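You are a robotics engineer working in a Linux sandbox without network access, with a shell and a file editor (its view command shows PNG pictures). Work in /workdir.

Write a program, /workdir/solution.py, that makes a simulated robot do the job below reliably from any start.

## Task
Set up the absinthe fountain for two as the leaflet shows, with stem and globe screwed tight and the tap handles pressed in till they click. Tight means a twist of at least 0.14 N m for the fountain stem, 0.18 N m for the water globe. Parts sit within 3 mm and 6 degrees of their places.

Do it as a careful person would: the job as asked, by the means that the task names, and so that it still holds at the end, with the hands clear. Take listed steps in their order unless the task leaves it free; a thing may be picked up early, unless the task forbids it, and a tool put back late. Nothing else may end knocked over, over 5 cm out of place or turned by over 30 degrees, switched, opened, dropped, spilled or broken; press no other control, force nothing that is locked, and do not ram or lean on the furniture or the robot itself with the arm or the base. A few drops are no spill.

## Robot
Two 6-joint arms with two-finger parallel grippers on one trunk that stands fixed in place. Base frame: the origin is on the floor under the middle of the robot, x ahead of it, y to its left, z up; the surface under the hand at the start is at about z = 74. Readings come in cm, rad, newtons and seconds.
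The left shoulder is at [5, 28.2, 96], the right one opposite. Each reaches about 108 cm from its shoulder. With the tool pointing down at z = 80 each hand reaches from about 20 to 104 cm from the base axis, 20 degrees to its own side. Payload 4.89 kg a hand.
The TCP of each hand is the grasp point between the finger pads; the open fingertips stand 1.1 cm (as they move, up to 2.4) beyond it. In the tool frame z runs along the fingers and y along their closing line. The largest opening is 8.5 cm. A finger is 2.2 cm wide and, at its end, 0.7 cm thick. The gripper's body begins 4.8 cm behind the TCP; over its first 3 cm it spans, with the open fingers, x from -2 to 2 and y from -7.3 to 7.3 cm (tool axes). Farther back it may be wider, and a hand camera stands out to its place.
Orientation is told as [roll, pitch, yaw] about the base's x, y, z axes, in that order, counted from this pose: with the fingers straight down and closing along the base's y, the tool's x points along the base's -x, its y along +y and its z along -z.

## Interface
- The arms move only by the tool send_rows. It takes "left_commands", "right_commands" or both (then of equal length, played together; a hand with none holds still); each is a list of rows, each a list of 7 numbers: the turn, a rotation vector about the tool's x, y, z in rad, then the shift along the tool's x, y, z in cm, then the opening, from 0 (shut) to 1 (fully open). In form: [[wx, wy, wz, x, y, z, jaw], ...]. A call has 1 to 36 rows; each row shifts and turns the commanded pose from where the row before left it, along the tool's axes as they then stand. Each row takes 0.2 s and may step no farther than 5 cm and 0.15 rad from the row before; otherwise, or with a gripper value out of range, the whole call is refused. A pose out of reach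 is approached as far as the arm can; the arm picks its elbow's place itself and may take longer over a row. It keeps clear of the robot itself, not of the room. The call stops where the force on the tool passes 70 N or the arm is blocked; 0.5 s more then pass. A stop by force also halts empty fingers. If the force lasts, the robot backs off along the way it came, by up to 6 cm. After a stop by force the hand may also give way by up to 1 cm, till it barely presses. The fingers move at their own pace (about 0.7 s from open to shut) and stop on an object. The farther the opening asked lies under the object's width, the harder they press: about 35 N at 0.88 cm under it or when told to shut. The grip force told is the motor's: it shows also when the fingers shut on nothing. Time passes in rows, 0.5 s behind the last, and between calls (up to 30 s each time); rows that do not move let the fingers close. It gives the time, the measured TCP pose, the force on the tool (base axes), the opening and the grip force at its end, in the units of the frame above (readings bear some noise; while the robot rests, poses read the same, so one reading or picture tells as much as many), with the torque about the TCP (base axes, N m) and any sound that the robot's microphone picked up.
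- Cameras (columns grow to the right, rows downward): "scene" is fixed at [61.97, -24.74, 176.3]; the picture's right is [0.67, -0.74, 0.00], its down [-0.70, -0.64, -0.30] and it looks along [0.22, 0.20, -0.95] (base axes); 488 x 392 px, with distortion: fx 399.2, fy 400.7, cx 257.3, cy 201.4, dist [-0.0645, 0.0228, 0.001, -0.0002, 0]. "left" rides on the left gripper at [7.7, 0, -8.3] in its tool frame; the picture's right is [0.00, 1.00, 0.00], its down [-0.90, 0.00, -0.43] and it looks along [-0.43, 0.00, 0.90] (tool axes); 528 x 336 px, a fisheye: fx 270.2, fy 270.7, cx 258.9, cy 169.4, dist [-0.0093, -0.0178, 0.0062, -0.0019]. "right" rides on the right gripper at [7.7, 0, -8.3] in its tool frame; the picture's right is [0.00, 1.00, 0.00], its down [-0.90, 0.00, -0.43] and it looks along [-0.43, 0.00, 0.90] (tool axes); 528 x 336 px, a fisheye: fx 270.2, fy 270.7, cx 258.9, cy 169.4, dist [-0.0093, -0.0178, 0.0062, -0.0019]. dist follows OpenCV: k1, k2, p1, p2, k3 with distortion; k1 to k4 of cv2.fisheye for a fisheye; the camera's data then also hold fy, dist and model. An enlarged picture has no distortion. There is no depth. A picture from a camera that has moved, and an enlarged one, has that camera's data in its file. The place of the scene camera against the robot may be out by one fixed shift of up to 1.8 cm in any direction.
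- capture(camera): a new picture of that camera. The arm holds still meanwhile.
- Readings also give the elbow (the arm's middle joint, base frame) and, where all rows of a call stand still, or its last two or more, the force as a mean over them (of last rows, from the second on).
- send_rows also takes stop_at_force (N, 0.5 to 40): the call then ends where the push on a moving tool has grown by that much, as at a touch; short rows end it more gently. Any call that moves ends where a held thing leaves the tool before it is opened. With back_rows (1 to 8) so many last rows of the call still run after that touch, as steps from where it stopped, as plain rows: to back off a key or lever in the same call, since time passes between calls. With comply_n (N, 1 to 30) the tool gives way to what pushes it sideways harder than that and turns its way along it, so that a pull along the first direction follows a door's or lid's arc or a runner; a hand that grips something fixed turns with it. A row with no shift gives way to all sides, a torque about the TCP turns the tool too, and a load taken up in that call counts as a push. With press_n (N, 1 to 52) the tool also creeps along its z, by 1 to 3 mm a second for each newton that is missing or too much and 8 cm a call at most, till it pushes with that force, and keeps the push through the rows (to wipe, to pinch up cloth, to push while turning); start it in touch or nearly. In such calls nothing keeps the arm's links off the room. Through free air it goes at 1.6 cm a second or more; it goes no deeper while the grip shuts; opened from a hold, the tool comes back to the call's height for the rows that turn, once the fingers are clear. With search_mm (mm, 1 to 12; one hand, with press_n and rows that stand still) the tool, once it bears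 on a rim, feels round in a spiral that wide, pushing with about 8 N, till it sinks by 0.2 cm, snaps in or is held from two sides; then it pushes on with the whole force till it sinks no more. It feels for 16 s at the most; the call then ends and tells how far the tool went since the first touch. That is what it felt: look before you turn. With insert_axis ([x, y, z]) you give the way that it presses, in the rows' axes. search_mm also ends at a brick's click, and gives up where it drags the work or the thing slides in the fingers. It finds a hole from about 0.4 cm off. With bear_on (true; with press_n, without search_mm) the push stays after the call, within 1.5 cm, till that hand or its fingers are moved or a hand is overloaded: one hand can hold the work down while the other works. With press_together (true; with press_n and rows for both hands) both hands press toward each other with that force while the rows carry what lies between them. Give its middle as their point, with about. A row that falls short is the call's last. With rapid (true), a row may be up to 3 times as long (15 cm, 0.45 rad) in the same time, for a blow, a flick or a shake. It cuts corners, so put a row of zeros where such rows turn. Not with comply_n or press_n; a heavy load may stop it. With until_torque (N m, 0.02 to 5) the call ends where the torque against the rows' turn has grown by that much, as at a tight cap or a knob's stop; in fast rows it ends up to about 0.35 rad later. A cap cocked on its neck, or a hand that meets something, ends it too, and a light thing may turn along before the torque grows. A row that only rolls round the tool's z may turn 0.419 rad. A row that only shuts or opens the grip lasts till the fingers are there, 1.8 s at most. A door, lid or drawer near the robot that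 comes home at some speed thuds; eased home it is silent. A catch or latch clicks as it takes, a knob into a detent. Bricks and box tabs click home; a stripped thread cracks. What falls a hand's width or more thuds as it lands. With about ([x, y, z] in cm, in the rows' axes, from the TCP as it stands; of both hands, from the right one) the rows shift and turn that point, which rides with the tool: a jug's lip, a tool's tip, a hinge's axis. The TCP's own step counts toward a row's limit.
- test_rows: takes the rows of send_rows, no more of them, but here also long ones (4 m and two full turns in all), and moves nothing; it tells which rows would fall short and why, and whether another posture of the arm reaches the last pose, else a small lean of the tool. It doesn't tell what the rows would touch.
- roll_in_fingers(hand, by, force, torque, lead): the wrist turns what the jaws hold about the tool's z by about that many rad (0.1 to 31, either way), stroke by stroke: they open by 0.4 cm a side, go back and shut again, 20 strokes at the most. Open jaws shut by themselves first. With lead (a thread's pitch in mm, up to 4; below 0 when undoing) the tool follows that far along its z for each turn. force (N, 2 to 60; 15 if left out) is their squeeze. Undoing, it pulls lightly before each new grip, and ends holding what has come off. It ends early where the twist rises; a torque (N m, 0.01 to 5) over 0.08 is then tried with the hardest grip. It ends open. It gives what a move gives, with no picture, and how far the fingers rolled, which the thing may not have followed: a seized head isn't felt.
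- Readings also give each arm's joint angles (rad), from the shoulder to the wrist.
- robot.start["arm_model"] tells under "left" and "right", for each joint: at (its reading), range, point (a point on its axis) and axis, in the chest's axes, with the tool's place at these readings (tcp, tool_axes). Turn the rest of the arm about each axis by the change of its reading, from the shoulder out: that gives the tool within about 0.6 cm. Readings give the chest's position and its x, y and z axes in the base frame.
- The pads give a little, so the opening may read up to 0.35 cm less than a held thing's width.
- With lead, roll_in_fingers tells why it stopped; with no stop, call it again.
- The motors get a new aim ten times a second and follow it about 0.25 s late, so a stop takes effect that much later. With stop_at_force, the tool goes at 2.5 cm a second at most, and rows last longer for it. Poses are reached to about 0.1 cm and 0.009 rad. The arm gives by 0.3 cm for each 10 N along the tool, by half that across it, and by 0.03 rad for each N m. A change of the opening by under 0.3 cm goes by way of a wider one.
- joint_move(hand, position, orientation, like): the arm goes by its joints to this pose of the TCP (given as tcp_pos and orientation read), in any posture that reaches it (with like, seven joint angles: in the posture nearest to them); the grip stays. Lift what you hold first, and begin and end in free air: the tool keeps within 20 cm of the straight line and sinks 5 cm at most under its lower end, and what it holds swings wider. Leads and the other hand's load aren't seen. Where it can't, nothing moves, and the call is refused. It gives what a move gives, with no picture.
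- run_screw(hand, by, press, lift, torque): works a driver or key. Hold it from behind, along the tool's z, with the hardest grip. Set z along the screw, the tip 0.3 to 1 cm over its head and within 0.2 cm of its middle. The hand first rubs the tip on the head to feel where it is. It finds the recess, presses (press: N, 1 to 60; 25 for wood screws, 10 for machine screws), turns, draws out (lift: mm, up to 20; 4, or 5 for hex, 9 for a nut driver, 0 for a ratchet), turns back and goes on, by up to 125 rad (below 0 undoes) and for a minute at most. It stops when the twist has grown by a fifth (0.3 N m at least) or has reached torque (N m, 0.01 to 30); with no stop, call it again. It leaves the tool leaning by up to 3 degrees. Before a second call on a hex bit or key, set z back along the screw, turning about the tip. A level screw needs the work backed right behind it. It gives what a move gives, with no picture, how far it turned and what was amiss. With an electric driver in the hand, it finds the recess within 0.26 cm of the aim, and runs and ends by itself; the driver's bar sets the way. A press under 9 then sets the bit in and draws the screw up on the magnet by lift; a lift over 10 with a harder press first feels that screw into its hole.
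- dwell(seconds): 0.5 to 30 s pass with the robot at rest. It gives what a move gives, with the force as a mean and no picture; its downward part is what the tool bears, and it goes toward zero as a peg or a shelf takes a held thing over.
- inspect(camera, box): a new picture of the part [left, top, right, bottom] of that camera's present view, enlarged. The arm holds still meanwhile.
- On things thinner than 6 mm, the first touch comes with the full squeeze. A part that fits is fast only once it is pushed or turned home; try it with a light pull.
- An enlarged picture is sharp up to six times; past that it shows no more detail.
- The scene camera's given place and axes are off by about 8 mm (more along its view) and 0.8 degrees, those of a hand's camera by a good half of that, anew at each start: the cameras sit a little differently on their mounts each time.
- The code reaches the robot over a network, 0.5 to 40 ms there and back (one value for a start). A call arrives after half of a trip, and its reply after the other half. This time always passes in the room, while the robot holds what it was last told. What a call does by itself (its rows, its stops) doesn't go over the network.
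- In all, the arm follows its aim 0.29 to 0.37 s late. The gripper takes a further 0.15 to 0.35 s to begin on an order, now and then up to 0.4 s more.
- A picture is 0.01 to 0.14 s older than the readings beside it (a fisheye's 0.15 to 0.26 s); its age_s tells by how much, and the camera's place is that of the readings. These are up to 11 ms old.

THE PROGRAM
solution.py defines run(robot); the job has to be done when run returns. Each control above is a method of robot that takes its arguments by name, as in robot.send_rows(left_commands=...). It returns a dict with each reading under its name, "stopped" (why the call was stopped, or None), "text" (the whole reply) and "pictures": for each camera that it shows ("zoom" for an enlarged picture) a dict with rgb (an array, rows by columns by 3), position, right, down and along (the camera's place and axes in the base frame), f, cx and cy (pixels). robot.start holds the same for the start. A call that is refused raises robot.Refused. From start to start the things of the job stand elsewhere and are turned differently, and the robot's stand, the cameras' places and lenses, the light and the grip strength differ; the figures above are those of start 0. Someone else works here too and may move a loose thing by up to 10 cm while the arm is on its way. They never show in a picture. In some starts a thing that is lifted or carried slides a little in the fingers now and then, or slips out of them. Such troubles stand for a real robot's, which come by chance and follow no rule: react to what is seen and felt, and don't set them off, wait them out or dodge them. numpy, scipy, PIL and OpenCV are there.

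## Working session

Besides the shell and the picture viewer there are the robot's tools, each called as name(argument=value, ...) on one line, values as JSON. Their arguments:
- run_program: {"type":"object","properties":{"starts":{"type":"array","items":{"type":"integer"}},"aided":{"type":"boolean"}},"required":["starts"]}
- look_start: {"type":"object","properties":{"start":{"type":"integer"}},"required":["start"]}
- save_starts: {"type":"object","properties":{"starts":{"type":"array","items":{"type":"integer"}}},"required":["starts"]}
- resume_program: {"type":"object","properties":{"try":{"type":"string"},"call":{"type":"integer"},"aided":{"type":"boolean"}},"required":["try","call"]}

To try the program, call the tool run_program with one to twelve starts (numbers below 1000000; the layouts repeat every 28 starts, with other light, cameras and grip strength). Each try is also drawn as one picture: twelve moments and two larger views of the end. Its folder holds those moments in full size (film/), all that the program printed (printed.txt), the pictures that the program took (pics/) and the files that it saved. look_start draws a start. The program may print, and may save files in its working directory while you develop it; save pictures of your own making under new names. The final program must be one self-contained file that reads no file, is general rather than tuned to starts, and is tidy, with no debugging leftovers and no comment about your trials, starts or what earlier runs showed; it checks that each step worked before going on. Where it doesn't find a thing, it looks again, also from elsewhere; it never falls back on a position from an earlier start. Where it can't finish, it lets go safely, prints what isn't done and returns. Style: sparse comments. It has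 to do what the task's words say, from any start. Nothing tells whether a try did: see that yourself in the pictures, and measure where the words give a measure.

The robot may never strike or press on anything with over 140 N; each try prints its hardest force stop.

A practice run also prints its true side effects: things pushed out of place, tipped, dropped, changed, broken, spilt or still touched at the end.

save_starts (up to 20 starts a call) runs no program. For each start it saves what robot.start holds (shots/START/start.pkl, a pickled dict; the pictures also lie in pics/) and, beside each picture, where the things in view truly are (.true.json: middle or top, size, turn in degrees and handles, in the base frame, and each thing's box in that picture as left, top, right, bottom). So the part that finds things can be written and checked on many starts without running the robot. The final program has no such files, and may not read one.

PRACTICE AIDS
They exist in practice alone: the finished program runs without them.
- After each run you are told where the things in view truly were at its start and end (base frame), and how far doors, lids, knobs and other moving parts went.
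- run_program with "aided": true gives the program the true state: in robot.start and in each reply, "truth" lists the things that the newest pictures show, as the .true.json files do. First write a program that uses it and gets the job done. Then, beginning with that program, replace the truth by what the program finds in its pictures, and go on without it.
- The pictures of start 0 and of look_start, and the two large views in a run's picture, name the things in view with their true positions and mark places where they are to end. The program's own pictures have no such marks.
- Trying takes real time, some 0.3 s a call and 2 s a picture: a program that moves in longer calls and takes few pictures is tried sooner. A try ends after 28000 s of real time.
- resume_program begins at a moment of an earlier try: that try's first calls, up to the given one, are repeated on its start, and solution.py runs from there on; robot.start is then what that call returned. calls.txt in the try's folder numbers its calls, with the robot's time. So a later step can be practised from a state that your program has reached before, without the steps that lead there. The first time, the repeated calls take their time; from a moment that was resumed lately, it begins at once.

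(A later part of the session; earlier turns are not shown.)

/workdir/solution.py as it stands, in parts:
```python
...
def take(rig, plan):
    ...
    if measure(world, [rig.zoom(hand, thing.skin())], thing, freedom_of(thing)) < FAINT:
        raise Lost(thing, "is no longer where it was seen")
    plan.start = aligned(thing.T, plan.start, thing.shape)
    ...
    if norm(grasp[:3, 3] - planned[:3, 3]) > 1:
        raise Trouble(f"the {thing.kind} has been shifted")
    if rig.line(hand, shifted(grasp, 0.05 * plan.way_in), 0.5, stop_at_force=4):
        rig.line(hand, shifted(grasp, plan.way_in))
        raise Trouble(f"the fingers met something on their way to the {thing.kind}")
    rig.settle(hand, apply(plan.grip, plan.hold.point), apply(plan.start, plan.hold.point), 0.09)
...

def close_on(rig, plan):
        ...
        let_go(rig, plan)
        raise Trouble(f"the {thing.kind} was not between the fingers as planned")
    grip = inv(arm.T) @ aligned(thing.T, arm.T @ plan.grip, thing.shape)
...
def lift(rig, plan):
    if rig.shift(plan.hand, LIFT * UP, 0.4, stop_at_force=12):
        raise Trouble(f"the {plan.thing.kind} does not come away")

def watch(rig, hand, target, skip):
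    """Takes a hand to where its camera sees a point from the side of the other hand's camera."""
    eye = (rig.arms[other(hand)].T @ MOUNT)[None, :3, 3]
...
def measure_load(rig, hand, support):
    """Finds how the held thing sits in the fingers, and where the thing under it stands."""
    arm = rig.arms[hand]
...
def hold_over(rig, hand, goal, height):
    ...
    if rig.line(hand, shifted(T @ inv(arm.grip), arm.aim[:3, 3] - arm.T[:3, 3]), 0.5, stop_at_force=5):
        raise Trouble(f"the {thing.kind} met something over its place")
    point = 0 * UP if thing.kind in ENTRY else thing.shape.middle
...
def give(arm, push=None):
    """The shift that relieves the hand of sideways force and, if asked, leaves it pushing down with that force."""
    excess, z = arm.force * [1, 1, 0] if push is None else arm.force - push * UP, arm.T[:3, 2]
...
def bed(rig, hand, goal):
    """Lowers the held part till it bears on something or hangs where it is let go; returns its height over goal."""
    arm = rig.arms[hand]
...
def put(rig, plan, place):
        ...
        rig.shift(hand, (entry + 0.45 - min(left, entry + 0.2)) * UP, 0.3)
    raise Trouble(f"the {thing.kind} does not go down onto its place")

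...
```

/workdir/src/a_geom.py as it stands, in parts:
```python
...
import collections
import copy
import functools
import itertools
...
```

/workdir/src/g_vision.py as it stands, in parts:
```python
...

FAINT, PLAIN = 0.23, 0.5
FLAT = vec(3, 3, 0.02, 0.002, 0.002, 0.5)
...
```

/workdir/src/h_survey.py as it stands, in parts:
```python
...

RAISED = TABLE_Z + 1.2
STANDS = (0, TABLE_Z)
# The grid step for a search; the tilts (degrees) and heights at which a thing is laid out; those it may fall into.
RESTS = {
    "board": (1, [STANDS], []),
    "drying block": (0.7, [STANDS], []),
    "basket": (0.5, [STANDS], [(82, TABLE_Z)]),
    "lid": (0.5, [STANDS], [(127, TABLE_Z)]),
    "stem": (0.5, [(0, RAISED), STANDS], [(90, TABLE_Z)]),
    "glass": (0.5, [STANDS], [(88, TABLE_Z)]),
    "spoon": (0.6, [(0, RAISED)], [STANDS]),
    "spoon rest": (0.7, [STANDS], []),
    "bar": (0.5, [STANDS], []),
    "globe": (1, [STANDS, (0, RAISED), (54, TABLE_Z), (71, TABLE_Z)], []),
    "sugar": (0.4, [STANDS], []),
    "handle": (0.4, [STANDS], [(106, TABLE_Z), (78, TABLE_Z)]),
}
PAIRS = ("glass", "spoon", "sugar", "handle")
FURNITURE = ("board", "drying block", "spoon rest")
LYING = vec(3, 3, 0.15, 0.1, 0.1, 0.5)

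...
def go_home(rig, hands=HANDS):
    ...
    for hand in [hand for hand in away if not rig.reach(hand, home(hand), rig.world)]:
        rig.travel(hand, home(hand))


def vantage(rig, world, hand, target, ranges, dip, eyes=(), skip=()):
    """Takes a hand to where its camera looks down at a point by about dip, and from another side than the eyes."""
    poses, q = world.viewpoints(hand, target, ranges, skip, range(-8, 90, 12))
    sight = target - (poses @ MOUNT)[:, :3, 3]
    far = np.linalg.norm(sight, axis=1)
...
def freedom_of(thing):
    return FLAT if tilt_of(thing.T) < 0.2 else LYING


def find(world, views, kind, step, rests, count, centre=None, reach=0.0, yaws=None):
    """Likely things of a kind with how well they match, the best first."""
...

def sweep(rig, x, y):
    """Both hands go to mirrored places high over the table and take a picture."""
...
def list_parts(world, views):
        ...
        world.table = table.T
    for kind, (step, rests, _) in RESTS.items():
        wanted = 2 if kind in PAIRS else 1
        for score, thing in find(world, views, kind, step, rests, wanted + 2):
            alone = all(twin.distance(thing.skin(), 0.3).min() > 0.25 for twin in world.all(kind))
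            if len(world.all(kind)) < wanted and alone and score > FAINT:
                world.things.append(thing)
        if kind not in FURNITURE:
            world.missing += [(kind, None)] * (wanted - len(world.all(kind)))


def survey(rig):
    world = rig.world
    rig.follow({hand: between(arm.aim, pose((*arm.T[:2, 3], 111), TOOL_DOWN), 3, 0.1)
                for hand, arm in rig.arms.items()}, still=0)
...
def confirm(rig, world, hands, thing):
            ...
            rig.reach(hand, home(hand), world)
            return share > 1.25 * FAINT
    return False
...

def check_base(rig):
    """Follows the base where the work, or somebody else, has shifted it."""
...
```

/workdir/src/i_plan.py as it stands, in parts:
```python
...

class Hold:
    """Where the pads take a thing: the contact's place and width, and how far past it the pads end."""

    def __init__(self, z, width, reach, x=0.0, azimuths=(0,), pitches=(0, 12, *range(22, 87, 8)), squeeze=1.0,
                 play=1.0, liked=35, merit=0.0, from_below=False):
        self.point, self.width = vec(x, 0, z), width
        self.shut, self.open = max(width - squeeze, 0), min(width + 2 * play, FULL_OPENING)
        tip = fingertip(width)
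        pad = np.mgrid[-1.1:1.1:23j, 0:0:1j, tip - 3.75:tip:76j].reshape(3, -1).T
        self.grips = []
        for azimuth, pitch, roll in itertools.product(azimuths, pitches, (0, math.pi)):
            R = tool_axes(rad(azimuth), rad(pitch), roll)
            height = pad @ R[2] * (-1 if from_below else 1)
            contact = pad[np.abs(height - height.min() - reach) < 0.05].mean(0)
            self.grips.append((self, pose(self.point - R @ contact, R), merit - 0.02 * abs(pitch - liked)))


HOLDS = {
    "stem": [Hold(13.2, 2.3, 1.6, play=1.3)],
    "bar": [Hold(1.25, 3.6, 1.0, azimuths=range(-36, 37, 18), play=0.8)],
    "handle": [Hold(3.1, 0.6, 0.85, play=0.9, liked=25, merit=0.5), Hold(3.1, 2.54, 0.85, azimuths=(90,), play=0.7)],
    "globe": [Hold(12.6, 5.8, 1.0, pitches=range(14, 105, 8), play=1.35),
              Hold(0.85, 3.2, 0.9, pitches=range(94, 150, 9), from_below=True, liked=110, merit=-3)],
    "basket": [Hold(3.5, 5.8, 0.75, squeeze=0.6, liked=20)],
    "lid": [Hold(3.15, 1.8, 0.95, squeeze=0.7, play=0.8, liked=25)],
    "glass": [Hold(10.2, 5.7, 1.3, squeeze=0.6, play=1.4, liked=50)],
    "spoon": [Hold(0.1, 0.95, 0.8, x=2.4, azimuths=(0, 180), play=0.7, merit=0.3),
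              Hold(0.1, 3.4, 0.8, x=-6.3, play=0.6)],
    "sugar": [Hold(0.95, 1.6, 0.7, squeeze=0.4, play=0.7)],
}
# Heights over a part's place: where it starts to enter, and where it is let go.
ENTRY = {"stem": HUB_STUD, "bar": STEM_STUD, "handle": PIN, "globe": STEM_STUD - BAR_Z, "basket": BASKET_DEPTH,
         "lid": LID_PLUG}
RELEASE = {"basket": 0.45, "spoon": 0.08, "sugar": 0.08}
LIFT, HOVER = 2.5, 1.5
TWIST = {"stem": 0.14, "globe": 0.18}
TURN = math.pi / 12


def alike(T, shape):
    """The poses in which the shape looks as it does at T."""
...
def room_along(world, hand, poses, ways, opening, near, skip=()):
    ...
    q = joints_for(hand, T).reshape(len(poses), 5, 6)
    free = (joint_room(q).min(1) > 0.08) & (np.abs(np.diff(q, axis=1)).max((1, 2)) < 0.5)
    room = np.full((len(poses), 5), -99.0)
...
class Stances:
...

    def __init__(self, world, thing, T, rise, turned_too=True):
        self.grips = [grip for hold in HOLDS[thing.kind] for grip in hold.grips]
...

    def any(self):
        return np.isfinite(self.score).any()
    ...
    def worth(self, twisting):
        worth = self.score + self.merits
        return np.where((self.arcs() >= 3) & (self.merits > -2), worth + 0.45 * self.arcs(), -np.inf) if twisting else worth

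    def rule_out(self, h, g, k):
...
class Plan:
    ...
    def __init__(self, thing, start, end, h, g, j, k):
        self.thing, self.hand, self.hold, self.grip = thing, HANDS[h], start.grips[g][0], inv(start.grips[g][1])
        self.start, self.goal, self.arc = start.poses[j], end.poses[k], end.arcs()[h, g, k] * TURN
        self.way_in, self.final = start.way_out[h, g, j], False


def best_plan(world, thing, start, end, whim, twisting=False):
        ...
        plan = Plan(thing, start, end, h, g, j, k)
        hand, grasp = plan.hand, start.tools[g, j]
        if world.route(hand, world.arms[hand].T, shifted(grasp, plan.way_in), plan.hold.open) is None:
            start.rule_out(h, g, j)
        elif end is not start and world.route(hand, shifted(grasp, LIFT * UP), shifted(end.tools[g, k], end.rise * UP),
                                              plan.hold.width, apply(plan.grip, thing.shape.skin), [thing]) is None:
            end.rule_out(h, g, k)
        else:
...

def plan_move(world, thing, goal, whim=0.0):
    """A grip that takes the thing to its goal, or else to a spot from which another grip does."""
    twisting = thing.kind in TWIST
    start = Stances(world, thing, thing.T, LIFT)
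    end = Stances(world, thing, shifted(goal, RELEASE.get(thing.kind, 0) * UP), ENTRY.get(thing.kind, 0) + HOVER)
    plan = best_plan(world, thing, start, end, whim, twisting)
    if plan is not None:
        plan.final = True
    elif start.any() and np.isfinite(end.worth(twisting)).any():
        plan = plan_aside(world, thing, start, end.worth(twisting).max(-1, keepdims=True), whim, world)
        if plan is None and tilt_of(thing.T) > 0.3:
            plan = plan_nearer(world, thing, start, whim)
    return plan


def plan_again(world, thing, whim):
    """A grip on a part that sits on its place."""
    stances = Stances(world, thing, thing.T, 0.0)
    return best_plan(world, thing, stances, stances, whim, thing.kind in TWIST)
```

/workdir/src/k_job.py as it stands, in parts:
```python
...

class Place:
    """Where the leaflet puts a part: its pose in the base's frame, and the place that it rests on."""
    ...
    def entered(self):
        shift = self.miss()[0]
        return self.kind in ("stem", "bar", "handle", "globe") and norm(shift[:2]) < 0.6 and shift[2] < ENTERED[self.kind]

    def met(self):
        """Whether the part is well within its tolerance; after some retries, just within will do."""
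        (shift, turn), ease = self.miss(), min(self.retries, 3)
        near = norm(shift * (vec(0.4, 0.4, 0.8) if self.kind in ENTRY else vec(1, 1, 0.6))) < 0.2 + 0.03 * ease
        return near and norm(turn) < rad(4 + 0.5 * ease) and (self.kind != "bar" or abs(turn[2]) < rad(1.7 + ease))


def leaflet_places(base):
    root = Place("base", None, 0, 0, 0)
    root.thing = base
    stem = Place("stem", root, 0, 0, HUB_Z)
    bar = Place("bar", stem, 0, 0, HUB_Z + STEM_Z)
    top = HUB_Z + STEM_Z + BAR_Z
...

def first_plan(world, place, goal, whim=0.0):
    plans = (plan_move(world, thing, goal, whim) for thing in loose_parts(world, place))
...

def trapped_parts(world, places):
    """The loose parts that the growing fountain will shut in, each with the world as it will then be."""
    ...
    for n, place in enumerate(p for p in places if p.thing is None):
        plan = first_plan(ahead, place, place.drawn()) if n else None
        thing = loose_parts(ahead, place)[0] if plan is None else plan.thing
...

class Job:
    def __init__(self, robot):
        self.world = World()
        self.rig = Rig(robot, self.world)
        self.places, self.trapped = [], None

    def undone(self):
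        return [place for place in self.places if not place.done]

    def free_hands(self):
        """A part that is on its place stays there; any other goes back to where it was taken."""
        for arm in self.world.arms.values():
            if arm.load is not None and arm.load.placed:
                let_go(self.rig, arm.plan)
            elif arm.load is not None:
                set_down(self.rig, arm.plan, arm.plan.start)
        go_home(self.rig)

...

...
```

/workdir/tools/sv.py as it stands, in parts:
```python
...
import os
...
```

View /workdir/view/g1.png

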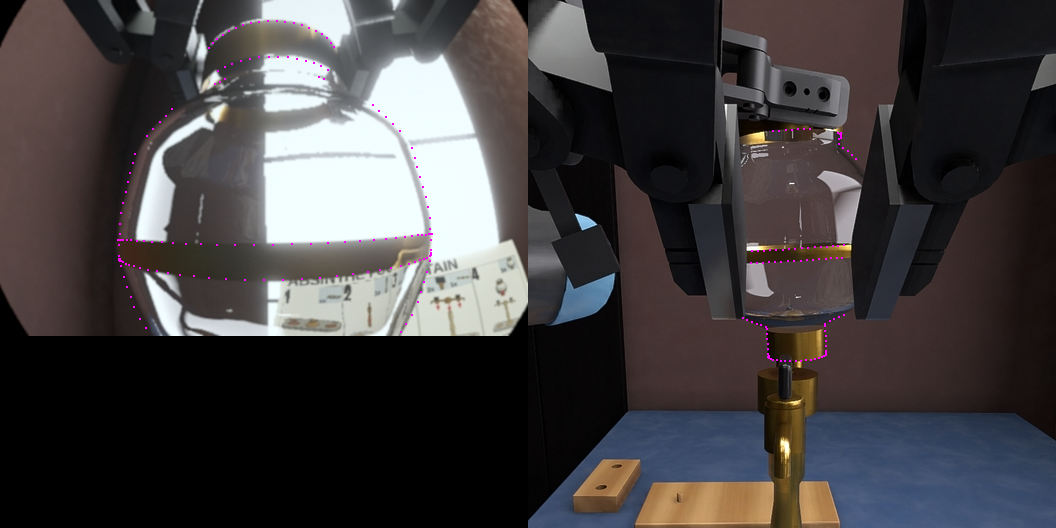

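```bash
cd /workdir; cat > /tmp/ed.py <<'E'
def sub(f,a,b,n=1):
    f='/workdir/src/'+f if '/' not in f else f
    s=open(f).read(); assert s.count(a)>=1,(f,a); assert n==0 or s.count(a)==n,(f,a,s.count(a)); open(f,'w').write(s.replace(a,b))
def cut(f,a,b,new):
    f='/workdir/src/'+f if '/' not in f else f
    s=open(f).read(); i=s.index(a); j=s.index(b,i) if b else len(s); open(f,'w').write(s[:i]+new+s[j:])
E
python - <<'E'
exec(open('/tmp/ed.py').read())
f='h_survey.py'
cut(f,'RAISED = TABLE_Z','PAIRS =','''RAISED = TABLE_Z + 1.2
STANDS, ON_STAND = (0, 0, TABLE_Z), (0, 0, RAISED)
# The grid step for a search; the tilts about x and y and heights at which a thing is laid out; those it may fall into.
RESTS = {
    "board": (1, [STANDS], []),
    "drying block": (0.7, [STANDS], []),
    "basket": (0.5, [STANDS], [(82, 0, TABLE_Z)]),
    "lid": (0.5, [STANDS], [(127, 0, TABLE_Z)]),
    "stem": (0.5, [ON_STAND, STANDS], [(90, 0, TABLE_Z)]),
    "glass": (0.5, [STANDS], [(88, 0, TABLE_Z)]),
    "spoon": (0.6, [ON_STAND], [STANDS]),
    "spoon rest": (0.7, [STANDS], []),
    "bar": (0.5, [STANDS], [(90, 0, TABLE_Z)]),
    "globe": (1, [STANDS, ON_STAND, (54, 0, TABLE_Z), (71, 0, TABLE_Z)], []),
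    "sugar": (0.4, [STANDS], []),
    "handle": (0.4, [STANDS], [(106, 0, TABLE_Z), (0, 68, TABLE_Z)]),
}
''')
sub(f,'LYING = vec(3, 3, 0.15, 0.1, 0.1, 0.5)','LYING = vec(3, 3, 0.1, 0.03, 0.03, 0.5)')
sub(f,'''        rig.travel(hand, home(hand))


def vantage''','''        rig.travel(hand, home(hand))
    for arm in (rig.arms[hand] for hand in hands):
        if arm.opening < FULL_OPENING:
            rig.jaws(arm.hand, FULL_OPENING)


def vantage''')
sub(f,'return FLAT if tilt_of(thing.T) < 0.2 else LYING','return LYING if thing.lies() else FLAT')
cut(f,'def find(world','def sweep','''def on_floors(world, cells):
    """The cells, each raised to the plate or board that it lies over."""
    for floor in world.all("base") + world.all("board"):
        plate = floor.shape.solids[0]
        over = polygon_distance(apply(inv(floor.T), cells), plate.corners) < 0
        cells = cells + np.outer(over, plate.z1 * UP)
    return cells


def find(world, views, kind, step, rests, count, centre=None, reach=0.0, yaws=None):
    """Likely things of a kind with how well they match, the best first."""
    shape, cells, rough = SHAPES[kind], table_cells(world, step, centre, reach), []
    views = [view.without([t for t in world.things if t.kind not in ("base", "board")]) for view in views]
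    for x, y, z in rests:
        spots = on_floors(world, cells) if centre is not None and z == TABLE_Z else cells
        rough += candidates(world, views, kind, resting(shape, (rad(x), rad(y), 0), z), spots, step, count, yaws)
    found = []
    for score, T in sorted(rough, key=lambda c: -c[0])[:count + len(rests) - 1]:
        thing = Thing(kind, T)
        found.append((0.65 * fit(world, views, thing, freedom_of(thing), 0.6 * step) + 0.35 * score, thing))
    return sorted(found, key=lambda f: -f[0])


''')
cut(f,'    for kind, (step, rests, _) in RESTS.items():','def survey','''    for kind, (step, rests, _) in RESTS.items():
        wanted, doubtful = 2 if kind in PAIRS else 1, []
        for score, thing in find(world, views, kind, step, rests, wanted + 2):
            alone = all(twin.distance(thing.skin(), 0.3).min() > 0.25 for twin in world.all(kind))
            if alone and score < CLEAR:
                doubtful.append(thing.middle())
            elif alone and len(world.all(kind)) < wanted:
                world.things.append(thing)
        if kind not in FURNITURE:
            world.missing += [(kind, hint) for hint in [*doubtful, None, None][:wanted - len(world.all(kind))]]


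''')
sub(f,'return share > 1.25 * FAINT','return share > CLEAR')
sub('g_vision.py','FAINT, PLAIN = 0.23, 0.5','FAINT, CLEAR, PLAIN = 0.23, 0.31, 0.5')
cut(f,'def check_base(rig):',None,'''def check_base(rig, wide):
    """Follows the base where the work, or somebody else, has shifted it."""
    world, base = rig.world, rig.world.one("base")
    views, before, skin = [rig.zoom(hand, base.skin()) for hand in HANDS], base.T, base.skin()
    share = measure(world, views, base, FLAT, widest=0.5)
    if share < 1.5 * FAINT:
        others = world.but(things=[t for t in world.things if t is not base and not t.placed])
        for _, found in find(others, wide, "base", 1.2, [STANDS], 2, base.middle(), 14):
            better = fit(others, views, found, FLAT, 0.5)
            if better > share:
                share, base.T = better, found.T
    if np.abs(base.skin() - skin).max() < 0.2:
        base.T = before
    carry_along(world, before)


def is_gone(thing, views):
    """Whether the bare table shows through the place where the thing is taken to be."""
    core = thing.shape.core
    probes = apply(thing.T, core) if core else thing.skin()[spread(thing.skin(), 12)]
    return covered(views, probes, 0.8 if core else 0.3).mean() < 0.35
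''')

f='i_plan.py'
cut(f,'class Hold:','# Heights over a part','''class Hold:
    """Where the pads take a thing: the contact's place and width, and how far past it the pads end.
    down: the pitch along which that is measured; flush: the pads are first lowered onto the table."""

    def __init__(self, z, width, reach, x=0.0, azimuths=(0,), pitches=(0, 12, *range(22, 87, 8)), squeeze=1.0,
                 play=1.0, liked=35, merit=0.0, down=0, flush=False):
        self.point, self.width, self.flush = vec(x, 0, z), width, flush
        self.shut, self.open = max(width - squeeze, 0), min(width + 2 * play, FULL_OPENING)
        tip = fingertip(width)
        pad = np.mgrid[-1.1:1.1:23j, 0:0:1j, tip - 3.75:tip:76j].reshape(3, -1).T
        self.grips = []
        for azimuth, pitch, roll in itertools.product(azimuths, pitches, (0, math.pi)):
            R = tool_axes(rad(azimuth), rad(pitch), roll)
            depth = pad @ R.T @ tool_axes(rad(azimuth), rad(down))[:, 2]
            contact = pad[np.abs(depth.max() - depth - reach) < 0.05].mean(0)
            self.grips.append((self, pose(self.point - R @ contact, R), merit - 0.02 * abs(pitch - liked)))


HOLDS = {
    "stem": [Hold(13.2, 2.3, 1.6, play=1.3)],
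    "bar": [Hold(1.25, 3.6, 1.0, azimuths=range(-36, 37, 18), play=0.8)],
    "handle": [Hold(3.1, 0.6, 0.85, play=0.9, liked=25, merit=0.5), Hold(3.1, 2.54, 0.85, azimuths=(90,), play=0.7)],
    "globe": [Hold(12.6, 5.8, 1.0, pitches=range(14, 105, 8), play=1.35)],
    "basket": [Hold(3.5, 5.8, 0.75, squeeze=0.6, liked=20)],
    "lid": [Hold(3.15, 1.8, 0.95, squeeze=0.7, play=0.8, liked=25)],
    "glass": [Hold(10.2, 5.7, 1.3, squeeze=0.6, play=1.4, liked=50)],
    "spoon": [Hold(0.1, 0.95, 0.8, x=2.4, azimuths=(0, 180), play=0.7, merit=0.3),
              Hold(0.1, 3.4, 0.8, x=-6.3, play=0.6)],
    "sugar": [Hold(0.95, 1.6, 0.7, squeeze=0.4, play=0.7)],
}
# Further holds for a part that lies on its side, or flat on the table.
FALLEN_HOLDS = {
    "stem": [Hold(12.4, 2.3, 0.9, pitches=range(50, 121, 10), down=90, play=1.3)],
    "bar": [Hold(1.1, 3.6, 1.0, azimuths=(-90, 90), pitches=range(50, 111, 10), down=90, play=0.8)],
    "handle": [Hold(3.0, 2.54, 0.35, azimuths=(90,), pitches=range(60, 115, 9), down=106, play=0.7),
               Hold(3.1, 0.6, 0.85, pitches=range(32, 100, 9), down=68, play=0.9)],
    "globe": [Hold(0.85, 3.2, 0.9, pitches=range(94, 150, 9), down=180, liked=110, merit=-3)],
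    "lid": [Hold(3.2, 1.8, 0.3, pitches=(84, 90, 96), down=90, play=0.8)],
    "glass": [Hold(1.4, 1.4, 0.9, pitches=range(74, 107, 8), down=90, merit=-3)],
    "spoon": [Hold(0.25, 0.95, 0.1, x=2.4, azimuths=(0, 180), play=0.7, flush=True),
              Hold(0.25, 3.4, 0.1, x=-5.6, play=0.6, flush=True)],
}
''')
sub(f,'''TWIST = {"stem": 0.14, "globe": 0.18}
''','''# The twist that counts as tight, and that aimed at: more on the stem, or it would turn on with the globe.
TWIST = {"stem": (0.14, 0.33), "globe": (0.18, 0.255)}
''')
sub(f,'''def alike(T, shape):''','''def grips_on(thing):
    fallen = thing.lies() or (thing.kind == "spoon" and thing.T[2, 3] < RAISED - 0.5)
    holds = HOLDS[thing.kind] + (FALLEN_HOLDS.get(thing.kind, []) if fallen else [])
    return [grip for hold in holds for grip in hold.grips]


def lift_of(thing):
    """A long thing that lies sags between the pads, and is lifted higher."""
    return 7.0 if thing.lies() and thing.kind in TWIST else LIFT


def alike(T, shape):''')
sub(f,'''(joint_room(q).min(1) > 0.08)''','''(joint_room(q).min(1) > 0.02 + 0.15 * world.margin)''')
cut(f,'    def __init__(self, world, thing, T, rise, turned_too','    def any(self)','''    def __init__(self, world, thing, T, rise, grips=None):
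        self.grips = grips or grips_on(thing)
        self.merits = np.array([[merit] for _, _, merit in self.grips])
        self.poses, self.rise = alike(T, thing.shape), rise
        self.tools = np.array([self.poses @ G for _, G, _ in self.grips])
        self.score = np.full((2, *self.tools.shape[:2]), -np.inf)
        self.way_out = np.zeros((*self.score.shape, 3))
        actual, thing.T = thing.T, T
        near, holds = world.touching(thing), dict.fromkeys(hold for hold, _, _ in self.grips)
        for (h, hand), hold in itertools.product(enumerate(HANDS), holds):
            q = joints_for(hand, self.tools).reshape(*self.tools.shape[:2], 6)
            usable = joint_room(q) > 0.04 + 0.2 * world.margin
            g, k = np.nonzero(usable & np.array([[grip[0] is hold] for grip in self.grips]))
            held = room_along(world, hand, self.tools[g, k], rise * UP, hold.width, near, [thing]).min(1)
            g, k, held = (a[held > world.margin] for a in (g, k, held))
            self.way_out[h, g, k], room = ways_out(world, hand, self.tools[g, k], hold.open, near)
            room = np.minimum(held, room)
            ease = np.minimum(room, 2) + 2 * np.minimum(joint_room(q[g, k]), 0.55)
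            self.score[h, g, k] = np.where(room > world.margin, ease, -np.inf)
        thing.T = actual

''')
sub(f,'''        worth = self.score + self.merits
        return np.where((self.arcs() >= 3) & (self.merits > -2), worth + 0.45 * self.arcs(), -np.inf) if twisting else worth
''','''        worth, arcs = self.score + self.merits, self.arcs()
        return np.where((arcs >= 3) & (self.merits > -2), worth + 0.45 * arcs, -np.inf) if twisting else worth
''')
sub(f,'''        self.start, self.goal, self.arc = start.poses[j], end.poses[k], end.arcs()[h, g, k] * TURN
        self.way_in, self.final = start.way_out[h, g, j], False
''','''        self.start, self.goal, self.way_in, self.final = start.poses[j], end.poses[k], start.way_out[h, g, j], False
''')
sub(f,'''        elif end is not start and world.route(hand, shifted(grasp, LIFT * UP), shifted(end.tools[g, k], end.rise * UP),
                                              plan.hold.width, apply(plan.grip, thing.shape.skin), [thing]) is None:
''','''        elif end is not start and world.route(hand, lifted, arrival, plan.hold.width, load, [thing]) is None:
''')
sub(f,'''        hand, grasp = plan.hand, start.tools[g, j]
''','''        hand, grasp, load = plan.hand, start.tools[g, j], apply(plan.grip, thing.shape.skin)
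        lifted, arrival = shifted(grasp, start.rise * UP), shifted(end.tools[g, k], end.rise * UP)
''')
cut(f,'def plan_move(',None,'''def plan_move(world, thing, goal, whim=0.0):
    """A grip that takes the thing to its goal, or else to a spot from which another grip does."""
    twisting = thing.kind in TWIST
    start = Stances(world, thing, thing.T, lift_of(thing))
    end = Stances(world, thing, shifted(goal, RELEASE.get(thing.kind, 0) * UP), ENTRY.get(thing.kind, 0) + HOVER)
    plan = best_plan(world, thing, start, end, whim, twisting)
    if plan is not None:
        plan.final = True
    elif start.any() and np.isfinite(end.worth(twisting)).any():
        plan = plan_aside(world, thing, start, end.worth(twisting).max(-1, keepdims=True), whim, world)
        if plan is None and thing.lies():
            plan = plan_nearer(world, thing, start, whim)
    return plan


def plan_again(world, thing, whim):
    """A grip on a part that sits on its place."""
    stances = Stances(world, thing, thing.T, 0.0)
    return best_plan(world, thing, stances, stances, whim, thing.kind in TWIST)


def best_turn(world, arm, goal, rise):
    """Of the poses that look like the goal, the one to which the hand best brings its load as it sits."""
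    stances = Stances(world, arm.load, goal, rise, [(arm.plan.hold, inv(arm.grip), 0.0)])
    worth = (stances.score + 0.2 * stances.arcs())[HANDS.index(arm.hand), 0]
    if not np.isfinite(worth).any():
        raise Trouble(f"the {arm.load.kind} cannot be put down as it sits in the fingers")
    return stances.poses[np.argmax(worth - [0.5 * angle_between(T, arm.T) for T in stances.tools[0]])]


def free_arc(world, arm, axis):
    """How far the hand can turn its load clockwise about an upright axis, with the fingers shut or open."""
    poses = np.array([turned(arm.T, -k * TURN * UP, axis) for k in range(10)])
    near, hold = world.touching(arm.load), arm.plan.hold
    free = np.r_[True, np.abs(np.diff(joints_for(arm.hand, poses), axis=0)).max(1) < 0.7]
    for opening in (hold.width, hold.open):
        free &= room_along(world, arm.hand, poses, -0.6 * UP, opening, near).min(1) > world.margin / 2
    return TURN * np.cumprod(free[1:]).sum()
''')
E
cat > src/j_hands.py <<'E'


# ---------------------------------------------------------------- taking, placing and fastening

IN_FINGERS = vec(0.4, 0.06, 0.4, 0.025, 0.12, 0.025)
IN_PLACE = vec(0.3, 0.3, 0.06, 0.004, 0.004, 0.02)
GIVE = 0.02
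LEAD = 0.125 / (2 * math.pi)
# How far over its place a part may stop and yet have entered.
ENTERED = {"stem": 0.88, "bar": 0.35, "handle": 1.1, "globe": 0.8, "basket": 1.2, "lid": 0.3}
PECKS = [0 * UP] + [r * heading(a + 2 * r) for r in (0.1, 0.2, 0.3) for a in np.arange(5) * 0.8 * math.pi]


def take(rig, plan):
    world, hand, thing = rig.world, plan.hand, plan.thing
    arm = rig.arms[hand]
    arm.opening, arm.plan = plan.hold.open, plan
    planned = plan.start @ inv(plan.grip)
    rig.travel(hand, shifted(planned, plan.way_in))
    if measure(world, [rig.zoom(hand, thing.skin())], thing, freedom_of(thing)) < FAINT:
        raise Lost(thing, "is no longer where it was seen")
    plan.start = aligned(thing.T, plan.start, thing.shape)
    grasp = plan.start @ inv(plan.grip)
    if norm(grasp[:3, 3] - planned[:3, 3]) > 1:
        raise Trouble(f"the {thing.kind} has been shifted")
    if rig.line(hand, shifted(grasp, 0.05 * plan.way_in), 0.5, stop_at_force=4):
        rig.line(hand, shifted(grasp, plan.way_in))
        raise Trouble(f"the fingers met something on their way to the {thing.kind}")
    rig.settle(hand, apply(plan.grip, plan.hold.point), apply(plan.start, plan.hold.point), 0.09)
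    if plan.hold.flush:
        lower(rig, hand, 0.6, 1.5)
    close_on(rig, plan)


def close_on(rig, plan):
    arm, thing, hold = rig.arms[plan.hand], plan.thing, plan.hold
    rig.jaws(plan.hand, hold.shut)
    if not max(hold.shut + 0.14, hold.width - 0.45) < arm.width < hold.width + 0.35:
        let_go(rig, plan)
        raise Trouble(f"the {thing.kind} was not between the fingers as planned")
    grip = inv(arm.T) @ aligned(thing.T, arm.T @ plan.grip, thing.shape)
    arm.load, arm.grip = thing, shifted(grip, vec(0, -apply(grip, hold.point)[1], 0))
    arm.swing = 0.4 if lift_of(thing) > LIFT else 0.0


def release(rig, plan):
    arm = rig.arms[plan.hand]
    arm.load = None
    if arm.opening != plan.hold.open:
        rig.jaws(plan.hand, plan.hold.open)
        arm.aim = arm.T


def let_go(rig, plan):
    world, hand = rig.world, plan.hand
    arm = rig.arms[hand]
    release(rig, plan)
    way = ways_out(world, hand, arm.T[None], arm.opening, world.touching(plan.thing))[0][0]
    if rig.shift(hand, way, 0.5, stop_at_force=2.5):
        rig.jaws(hand, min(arm.opening + 1, FULL_OPENING))
        rig.shift(hand, way + 2 * UP, 0.5, stop_at_force=5)


def lift(rig, plan):
    if rig.shift(plan.hand, lift_of(plan.thing) * UP, 0.4, stop_at_force=12):
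        raise Trouble(f"the {plan.thing.kind} does not come away")


def watch(rig, hand, target, skip):
    """Takes a hand to where its camera sees a point from the side of the other hand's camera."""
    eye = (rig.arms[other(hand)].T @ MOUNT)[None, :3, 3]
    return any(vantage(rig, rig.world.but(arms_apart=apart), hand, target, (24, 32, 42, 54, 68), 0.35, eye, skip)
               for apart in (7, 3))


def close_ups(rig, thing, support):
    near = [] if support is None else support.skin()
    near = [p for p in near if norm(p - thing.middle()) < thing.shape.radius + 7]
    return [rig.zoom(hand, np.vstack([thing.skin(), *near])) for hand in HANDS]


def measure_support(world, views, support):
    before = support.T
    share = measure(world, views, support, IN_PLACE, widest=0.2)
    if support.kind == "base":
        carry_along(world, before)
    if share < FAINT:
        raise Lost(support, "is no longer at its place")


def measure_load(rig, hand, support):
    """Finds how the held thing sits in the fingers, and where the thing under it stands."""
    arm = rig.arms[hand]
    thing, views = arm.load, close_ups(rig, arm.load, support)
    frame = arm.T @ pose(arm.pinch())
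    step = 0.4 / max(norm(thing.middle() - frame[:3, 3]), 1)
    share = measure(rig.world, views, thing, IN_FINGERS, frame, swings=np.arange(step, 0.25 + arm.swing, step))
    if share > FAINT:
        arm.grip, arm.swing = inv(arm.T) @ thing.T, 0.0
    elif support is not None:
        raise Trouble(f"the {thing.kind} does not show as it should in the fingers")
    if support is not None:
        measure_support(rig.world, views, support)


def carry(rig, hand, goal, height, support=None):
    """Takes the load to a height over a goal and looks at it there; again, if it has pivoted on the way."""
    arm = rig.arms[hand]
    for _ in range(3):
        grip = arm.grip
        rig.travel(hand, shifted(goal @ inv(grip), height * UP))
        watch(rig, other(hand), goal[:3, 3] + height * UP, [support])
        measure_load(rig, hand, support)
        if angle_between(grip, arm.grip) < 0.14:
            break
        go_home(rig, [other(hand)])
        goal = best_turn(rig.world.but(margin=0.15), arm, goal, height)


def hold_over(rig, hand, goal, height):
    arm = rig.arms[hand]
    thing = arm.load
    T = shifted(aligned(goal, thing.T, thing.shape), height * UP)
    if rig.line(hand, shifted(T @ inv(arm.grip), arm.aim[:3, 3] - arm.T[:3, 3]), 0.5, stop_at_force=5):
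        raise Trouble(f"the {thing.kind} met something over its place")
    point = 0 * UP if thing.kind in ENTRY else thing.shape.middle
    rig.settle(hand, apply(arm.grip, point), apply(T, point), 0.05)


def offset(thing, goal):
    return thing.middle() - apply(goal, thing.shape.middle)


def lower(rig, hand, depth, force):
    count, aim = max(1, math.ceil(depth / 0.09)), rig.arms[hand].aim
    way = [shifted(aim, -UP * depth * k / count) for k in range(1, count + 1)]
    return rig.follow({hand: way}, stop_at_force=force)


def give(arm, push=None):
    """The shift that relieves the hand of sideways force and, if asked, leaves it pushing down with that force."""
    excess, z = arm.force * [1, 1, 0] if push is None else arm.force - push * UP, arm.T[:3, 2]
    return GIVE * (0.6 * excess + (excess @ z) * z)


def bed(rig, hand, goal):
    """Lowers the held part till it bears on something or hangs where it is let go; returns its height over goal."""
    arm = rig.arms[hand]
    thing, left = arm.load, np.inf
    floor = RELEASE.get(thing.kind, -0.3)
    for _ in range(6):
        stopped = lower(rig, hand, offset(thing, goal)[2] - floor, 3)
        before, left = left, offset(thing, goal)[2]
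        if not stopped or before - left < 0.08 or left < max(floor, 0) + 0.12:
            break
        rig.follow({hand: [shifted(arm.aim, give(arm) + 0.05 * UP)]})
    return left


def insert(rig, hand, place):
    """Feels round for the stud or the hole."""
    kind, entry = place.kind, ENTRY[place.kind]
    for n, peck in enumerate(PECKS):
        if n % 5 == 1:
            measure_load(rig, hand, place.on.thing)
        hold_over(rig, hand, shifted(place.goal(), peck), entry + 0.35)
        left = bed(rig, hand, place.goal())
        if left < ENTERED[kind]:
            return
        rig.shift(hand, (entry + 0.45 - min(left, entry + 0.2)) * UP, 0.3)
    raise Trouble(f"the {kind} does not go down onto its place")


def lay(rig, hand, place):
    """Lowers the part, and does so again with an allowance where the hand strays on its way down."""
    thing, allowance = rig.arms[hand].load, 0 * UP
    for n in range(4):
        hold_over(rig, hand, shifted(place.goal(), allowance), 0.35)
        if bed(rig, hand, place.goal()) > 0.35:
            raise Trouble(f"the {thing.kind} does not go down onto its place")
        stray = offset(thing, place.goal()) * [1, 1, 0]
        if norm(stray) < 0.08 + 0.03 * n:
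            break
        allowance = allowance - 0.6 * stray


def put(rig, plan, place):
    hand, thing, entry = plan.hand, plan.thing, ENTRY.get(place.kind, 0)
    goal = aligned(place.goal(), plan.goal, thing.shape)
    carry(rig, hand, goal, entry + HOVER + RELEASE.get(thing.kind, 0), place.on.thing)
    hold_over(rig, hand, place.goal(), entry + 0.6)
    measure_load(rig, hand, place.on.thing)
    (insert if entry else lay)(rig, hand, place)


def set_down(rig, plan, goal):
    hand, thing = plan.hand, plan.thing
    if norm(offset(thing, goal)[:2]) > 0.5 or angle_between(aligned(goal, thing.T, thing.shape), thing.T) > 0.1:
        go_home(rig, [other(hand)])
        carry(rig, hand, goal, LIFT)
        hold_over(rig, hand, goal, 1.4)
    lower(rig, hand, offset(thing, goal)[2] + 0.4, 2.5)
    let_go(rig, plan)


def put_aside(rig, plan):
    """Stands the held thing on a free spot or puts it back; failing both, lowers it where it is."""
    arm, thing = rig.arms[plan.hand], plan.thing
    goals = [pose(spot, rot_z(yaw_of(plan.start))) for spot in free_spots(rig.world, thing, 3)]
    goals.insert(len(goals) if thing.kind in TWIST or tilt_of(plan.start) > 0.3 else 0, plan.start)
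    go_home(rig, [other(plan.hand)])
    for goal in goals:
        try:
            return set_down(rig, plan, goal if goal is plan.start else best_turn(rig.world, arm, goal, LIFT))
        except Trouble:
            if arm.load is None:
                raise
    lower(rig, plan.hand, thing.skin()[:, 2].min() - TABLE_Z + 0.5, 2.5)
    let_go(rig, plan)


def tighten(rig, plan, axis, arc, twists):
    """Turns on by small steps, bearing down so that the base stays, and notes the twists that it meets."""
    arm, first = rig.arms[plan.hand], len(twists)
    for _ in range(round(arc / 0.035)):
        rig.follow({plan.hand: [turned(shifted(arm.aim, give(arm, 9)), -0.035 * UP, axis)]}, still=0)
        twists.append(arm.torque[2] + np.cross(arm.T[:3, 3] - axis, arm.force)[2] / 100)
        if is_tight(plan.thing, twists) or (len(twists) > first + 3 and max(twists[-4:]) < 0.07):
            break


def is_tight(thing, twists):
    least, wanted = TWIST[thing.kind]
    return max(twists) > wanted or sum(twist > 1.25 * least for twist in twists) > 12


def screw(rig, plan, goal, least_arc):
    """Turns the part clockwise, stroke by stroke, following its thread down. Returns whether it got tight:
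    with less room than least_arc it is only started on its thread."""
    hand, thing = plan.hand, plan.thing
    arm = rig.arms[hand]
    first, pinch, sink = arm.T, arm.pinch(), max(offset(thing, goal)[2], 0)
    arc, skew, twists = free_arc(rig.world, arm, apply(first, pinch)), 0 * UP, [0.0]
    for _ in range(math.ceil(50 / arc) if arc else 0):
        start, seated = shifted(arm.aim, give(arm)), twists[-1] > 0.12
        axis, drop = apply(start, pinch), min(LEAD * arc, sink) * UP
        if not seated:
            way = [shifted(turned(start, -s * arc * UP, axis), s * (skew - drop)) for s in eased(arc, 0.085, 0.02)]
            seated = rig.follow({hand: way}, until_torque=0.11)
        if seated:
            tighten(rig, plan, apply(arm.T, pinch), arc - yaw_of(first @ inv(arm.T)), twists)
        else:
            skew = skew + give(arm)
        if is_tight(thing, twists) or arc < least_arc:
            return is_tight(thing, twists)
        release(rig, plan)
        turn = yaw_of(first @ inv(arm.T))
        first, sink = shifted(first, -min(LEAD * turn, sink) * UP), max(sink - LEAD * turn, 0)
        axis = apply(first, pinch)
        rig.follow({hand: [turned(first, (s - 1) * turn * UP, axis) for s in eased(turn, 0.14, 0.05)]})
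        rig.settle(hand, pinch, axis, 0.12, 2)
        close_on(rig, plan)
    return False


def press(rig, plan):
    """Pushes the handle down till it clicks; a fresh grip frees one that is held askew."""
    arm = rig.arms[plan.hand]
    for n in range(3):
        if n and not rig.latched:
            close_on(rig, plan)
        for push in (6, 8, 10, 10 + 6 * n, 10 + 6 * n):
            if not rig.latched:
                rig.follow({plan.hand: [shifted(arm.aim, give(arm, push))]}, still=3)
        release(rig, plan)
E
python - <<'E'
exec(open('/tmp/ed.py').read())
f='k_job.py'
sub(f,'''        shift = self.miss()[0]
        return self.kind in ("stem", "bar", "handle", "globe") and norm(shift[:2]) < 0.6 and shift[2] < ENTERED[self.kind]
''','''        shift = self.miss()[0]
        return self.kind in (*FASTENED, "bar") and norm(shift[:2]) < 0.6 and shift[2] < ENTERED[self.kind]
''')
sub(f,'''class Place:''','''FASTENED = ("stem", "handle", "globe")


class Place:''')
cut(f,'        (shift, turn), ease','def leaflet_places','''        (shift, turn), ease = self.miss(), min(self.retries, 3)
        if self.kind in ENTRY:
            near = norm(shift * vec(0.4, 0.4, 0.8)) < 0.2 + 0.03 * ease
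        else:
            near = norm(shift * vec(1, 1, 0.6)) < 0.16 + 0.035 * ease
        turned_by = {"bar": 1.7 + ease, "handle": 5.5}.get(self.kind, 4 + 0.5 * ease)
        return near and abs(turn[2]) < rad(turned_by) and norm(turn[:2]) < rad(4 + 0.5 * ease)


''')
cut(f,'def first_plan','def trapped_parts','''def first_plan(world, things, goal, whim=0.0, margins=(0.4, 0.05)):
    """A plan for one of the things; with less room to spare where there is no other."""
    plans = (plan_move(world.but(margin=margin), thing, goal, whim) for margin in margins for thing in things)
    return next((plan for plan in plans if plan is not None), None)


''')
sub(f,'plan = first_plan(ahead, place, place.drawn()) if n else None','plan = first_plan(ahead, loose_parts(ahead, place), place.drawn(), margins=[0.4]) if n else None')
cut(f,'class Job:',None,'''class Job:
    def __init__(self, robot):
        self.world = World()
        self.rig = Rig(robot, self.world)
        self.places, self.trapped, self.reviews = [], None, 0

    def undone(self):
        return [place for place in self.places if not place.done]

    def free_hands(self):
        """A part that is on its place stays there; any other is put aside."""
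        for arm in self.world.arms.values():
            if arm.load is not None:
                (let_go if arm.load.placed else put_aside)(self.rig, arm.plan)
        go_home(self.rig)

    def doubt(self, thing):
        """A part on the fountain is to be looked at again; a loose one is to be searched for."""
        for place in self.places:
            if place.thing is thing and thing.placed:
                place.done = False
            elif place.thing is thing:
                place.thing, place.fast, place.done = None, False, False
        if not thing.placed and thing.kind != "base":
            self.world.things.remove(thing)
            self.world.missing.append((thing.kind, thing.middle()))

    def check(self, place):
        """Measures a part on its place against what it rests on; returns whether it shows there."""
        world, thing, support = self.world, place.thing, place.on.thing
        views = close_ups(self.rig, thing, support)
        measure_support(world, views, support)
        if thing.kind in TWIST:
            thing.T = shifted(place.goal(), np.clip(offset(thing, place.goal())[2], 0, 0.6) * UP)
        freedom = vec(0.3, 0.3, 0.3, 0.03, 0.03, 0.15) if thing.kind in ENTRY else vec(0.3, 0.3, 0.05, 0.01, 0.01, 0.15)
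        share = measure(world, views, thing, freedom, widest=0.25)
        place.done = share > FAINT and place.met() and (place.fast or thing.kind not in FASTENED)
        if place.done and thing.kind in ENTRY:
            thing.T = turned(place.goal(), place.miss()[1] * UP * (thing.shape.turns > 0), place.goal()[:3, 3])
            for above in self.places:
                if above.on is place and above.done:
                    above.thing.T = above.goal()
        return share > FAINT

    def look_again(self, place):
        rig, thing, skip = self.rig, place.thing, [place.thing, place.on.thing]
        first, second = sorted(HANDS, key=lambda hand: norm(arm_foot(hand) - thing.middle()))
        vantage(rig, self.world, first, thing.middle(), (26, 34, 44), 0.6, skip=skip)
        watch(rig, second, thing.middle(), skip)
        if not self.check(place):
            thing.placed = False
            raise Lost(thing, "is no longer at its place")
        go_home(rig)

    def review(self):
        """With the hands clear, sees from afar whether the parts are still right; if not, they get a closer look."""
        self.free_hands()
        self.reviews += 1
        for place in self.places:
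            poses = [thing.T for thing in self.world.things]
            with contextlib.suppress(Lost):
                place.done = False
                self.check(place)
            for thing, T in zip(self.world.things, poses):
                thing.T = T

    def fasten(self, plan, place, least_arc):
        rig, thing = self.rig, plan.thing
        place.thing, thing.placed = thing, True
        if thing.kind in TWIST:
            go_home(rig, [other(plan.hand)])
            place.fast = screw(rig, plan, place.goal(), least_arc)
        elif thing.kind == "handle":
            press(rig, plan)
            place.fast = rig.latched
        let_go(rig, plan)
        if thing.kind not in TWIST:
            thing.T = aligned(place.goal(), thing.T, thing.shape)
            self.check(place)
        bar = next(p for p in self.places if p.kind == "bar")
        if thing.kind == "globe":
            bar.done = False
        elif place.on.kind in ("bar", "glass", "spoon") and not place.on.met():
            place.on.done = False

    def mend(self, place, whim):
        """Grips a part that sits on its place once more, turns it right and fastens it."""
        rig, thing = self.rig, place.thing
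        plan = plan_again(self.world, thing, whim) or plan_again(self.world.but(margin=0.05), thing, whim)
        if plan is None:
            raise Trouble(f"no hand can get at the {thing.kind}")
        rig.latched, place.fast = place.fast, False
        take(rig, plan)
        if thing.shape.turns:
            turn = -place.miss()[1] * UP
            rig.line(plan.hand, turned(rig.arms[plan.hand].aim, turn, thing.middle()), 0.3, until_torque=0.12)
            watch(rig, other(plan.hand), thing.middle(), [place.on.thing])
        self.fasten(plan, place, 0.0)

    def install(self, place, whim):
        rig, things = self.rig, [place.thing] if place.thing else loose_parts(self.world, place)
        plan = first_plan(self.world, things, place.goal(), whim)
        if plan is None:
            raise Lost(things[0], "cannot be taken to its place as it was seen")
        take(rig, plan)
        thing = plan.thing
        place.thing, place.fast, thing.placed, rig.latched = None, False, False, False
        lift(rig, plan)
        if not plan.final:
            return set_down(rig, plan, plan.goal)
        try:
            put(rig, plan, place)
        except Lost as lost:
            if lost.thing is thing and norm(offset(thing, place.goal())[:2]) < 1:
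                place.thing, thing.placed, thing.T = thing, True, aligned(place.goal(), thing.T, thing.shape)
                place.fast = rig.latched
            raise
        self.fasten(plan, place, rad(80))

    def rescue(self, whim):
        """Moves a part out from behind the fountain while a hand still gets there; returns whether it did."""
        for (thing, later), margin in itertools.product(self.trapped.items(), (0.4, 0.05)):
            world = self.world.but(margin=margin)
            plan = plan_aside(world, thing, Stances(world, thing, thing.T, lift_of(thing)), 0, whim, later)
            if plan is not None:
                take(self.rig, plan)
                lift(self.rig, plan)
                set_down(self.rig, plan, plan.goal)
                del self.trapped[thing]
                return True
        return False

    def take_stock(self):
        rig, world = self.rig, self.world
        wide = [rig.capture(hand) for hand in HANDS]
        check_base(rig, wide)
        for thing in list(world.things):
            if thing.kind in RESTS and thing.kind not in FURNITURE and not thing.placed and is_gone(thing, wide):
                self.doubt(thing)
        while world.missing:
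            search(rig, *world.missing[-1])
            world.missing.pop()
            self.trapped = None

    def advance(self, whim):
        """Does what comes next, going by the state that things are in."""
        self.free_hands()
        self.take_stock()
        place = self.undone()[0]
        if place.thing is not None:
            self.look_again(place)
            if not place.done:
                place.retries += 1
                (self.mend if place.entered() else self.install)(place, whim)
        else:
            if self.trapped is None:
                self.trapped = trapped_parts(self.world, self.places)
            self.trapped = {thing: later for thing, later in self.trapped.items() if not thing.placed}
            if not self.rescue(whim):
                self.install(place, whim)
        if not self.undone() and not self.reviews:
            self.review()


def run(robot):
    job, goes, troubles = Job(robot), collections.Counter(), collections.Counter()
    try:
        survey(job.rig)
    except (Trouble, robot.Refused) as trouble:
        print(f"Nothing is done: {trouble}")
        return
    job.places = leaflet_places(job.world.one("base"))
    while job.undone() and goes[job.undone()[0]] < 12:
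        place = job.undone()[0]
        goes[place] += 1
        try:
            job.advance(0.4 * troubles[place])
        except (Trouble, robot.Refused) as trouble:
            print(f"At the {place.kind}: {trouble}")
            troubles[place] += 1
            if isinstance(trouble, Lost):
                job.doubt(trouble.thing)
    try:
        job.free_hands()
    except (Trouble, robot.Refused) as trouble:
        print(f"The hands are not clear: {trouble}")
    left = ", ".join(place.kind for place in job.undone())
    print(f"Not done: {left}" if left else "The fountain is set up.")
''')
sub('a_geom.py','import copy\n','import contextlib\nimport copy\n')
# tools
f='/workdir/tools/fake.py'
sub(f,"text='heard: click'","text='heard: snap'")
sub(f,"s.F[h]>15 and","s.F[h]>3 and")
sub(f,"rests=RESTS[t.kind][2] or RESTS[t.kind][1][:1]; tilt,z=rests[0]","rests=RESTS[t.kind][2]+RESTS[t.kind][1][-1:]; tx,ty,z=rests[s.rng.integers(len(rests))]; z=74")
sub(f,"resting(t.shape,(rad(tilt),0,0),z),'slip')","resting(t.shape,(rad(tx),rad(ty),0),z),'slip')")
sub(f,"+(f'h{HOLDS[k].index(p.hold)}' if len(HOLDS[k])>1 else '')+(f'a{math.degrees(p.arc):.0f}' if k in TWIST and p.final else '')","+(f'h{n}' if (n:=(HOLDS[k]+FALLEN_HOLDS.get(k,[])).index(p.hold)) else '')")
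sub(f,"def survey(rig):","def is_gone(thing,views): return min(norm(u.middle()-thing.middle()) for u in R.w.all(thing.kind))>3\n_arc=free_arc\ndef free_arc(*a):\n    r=_arc(*a); LINE.append(f'a{math.degrees(r):.0f}'); return r\ndef survey(rig):")
sub(f," and t.kind not in ('bar',):",":")
f='/workdir/tools/ex5.py'
sub(f,"f'hold {HOLDS[p.thing.kind].index(p.hold)} arc {math.degrees(p.arc):.0f}'","f'hold {(HOLDS[p.thing.kind]+FALLEN_HOLDS.get(p.thing.kind,[])).index(p.hold)}'")
sub(f,"if name in('bed','watch','tighten','twist_on'): dbg('<',name,r if isinstance(r,bool) else f2(r,3))","if name in('bed','watch','screw','free_arc'): dbg('<',name,r if isinstance(r,bool) else f2(r,3))\n        if name=='tighten': dbg('< twists',f2(a[4]))\n        if name=='doubt': dbg('< DOUBT',a[1].kind,f2(a[1].middle(),1),terr(a[1]))")
sub(f,"'tighten','twist_on','search'","'tighten','free_arc','put_aside','best_turn','search'")
sub(f,"('check','look_again','mend')","('check','look_again','mend','review','doubt')")
sub(f,"        if 'does not go down' in str(e) and place.kind in ENTERED: ENTERED[place.kind]+=0.4\n","")
sub(f,"LIMIT=[3,1700]","LIMIT=[4,2200]")
sub('/workdir/tools/dev.py',"S=Stances(w,t,T,rise)","S=Stances(w,t,T,rise)")
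E
export OMP_NUM_THREADS=1; time timeout 550 python tools/fake.py 0 4 6 2>&1 | cut -c1-400
```

```text
== 0
Not done: stem, bar, handle, handle, globe, basket, lid, glass, glass, spoon, spoon, sugar, sugar
  ste:L38 a0 ste:L38> a0 ste:L38> a0 ste:L38> a0 ste:L38> a0 ste:L38> a0 ste:L38> a0 ste:L38> a0 ste:L38> a0 ste:L38> a0 ste:L38> a0 ste:L38> a0
  sim 470s calls 149 pics 86 cpu 37s {'plan_move': 17, 'trapped_parts': 15} OFF ['stem', 'bar', 'handle', 'handle', 'globe', 'basket', 'lid', 'glass', 'glass', 'spoon', 'spoon', 'sugar', 'sugar']
== 4
Not done: stem, bar, handle, handle, globe, basket, lid, glass, glass, spoon, spoon, sugar, sugar
  sug:R12f> sug:R22f> ste:R38 a0 ste:L38> a0 ste:L38> a0 ste:L38> a0 ste:L38> a0 ste:L38> a0 ste:L38> a0 ste:L38> a0 ste:L38> a0 ste:L38> a0
  sim 484s calls 153 pics 86 cpu 33s {'plan_move': 12, 'trapped_parts': 12} OFF ['stem', 'bar', 'handle', 'handle', 'globe', 'basket', 'lid', 'glass', 'glass', 'spoon', 'spoon', 'sugar', 'sugar']
== 6
Not done: stem, bar, handle, handle, globe, basket, lid, glass, glass, spoon, spoon, sugar, sugar
  sug:R12> ste:L54 a0 ste:L46> a0 ste:L46> a0 ste:L46> a0 ste:L46> a0 ste:L46> a0 ste:L46> a0 ste:L46> a0 ste:L46> a0 ste:L46> a0 ste:L46> a0
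  sim 505s calls 151 pics 86 cpu 32s {'plan_move': 14, 'trapped_parts': 13} OFF ['stem', 'bar', 'handle', 'handle', 'globe', 'basket', 'lid', 'glass', 'glass', 'spoon', 'spoon', 'sugar', 'sugar']
real	1m52.387s
user	1m40.971s
sys	0m2.023s
```

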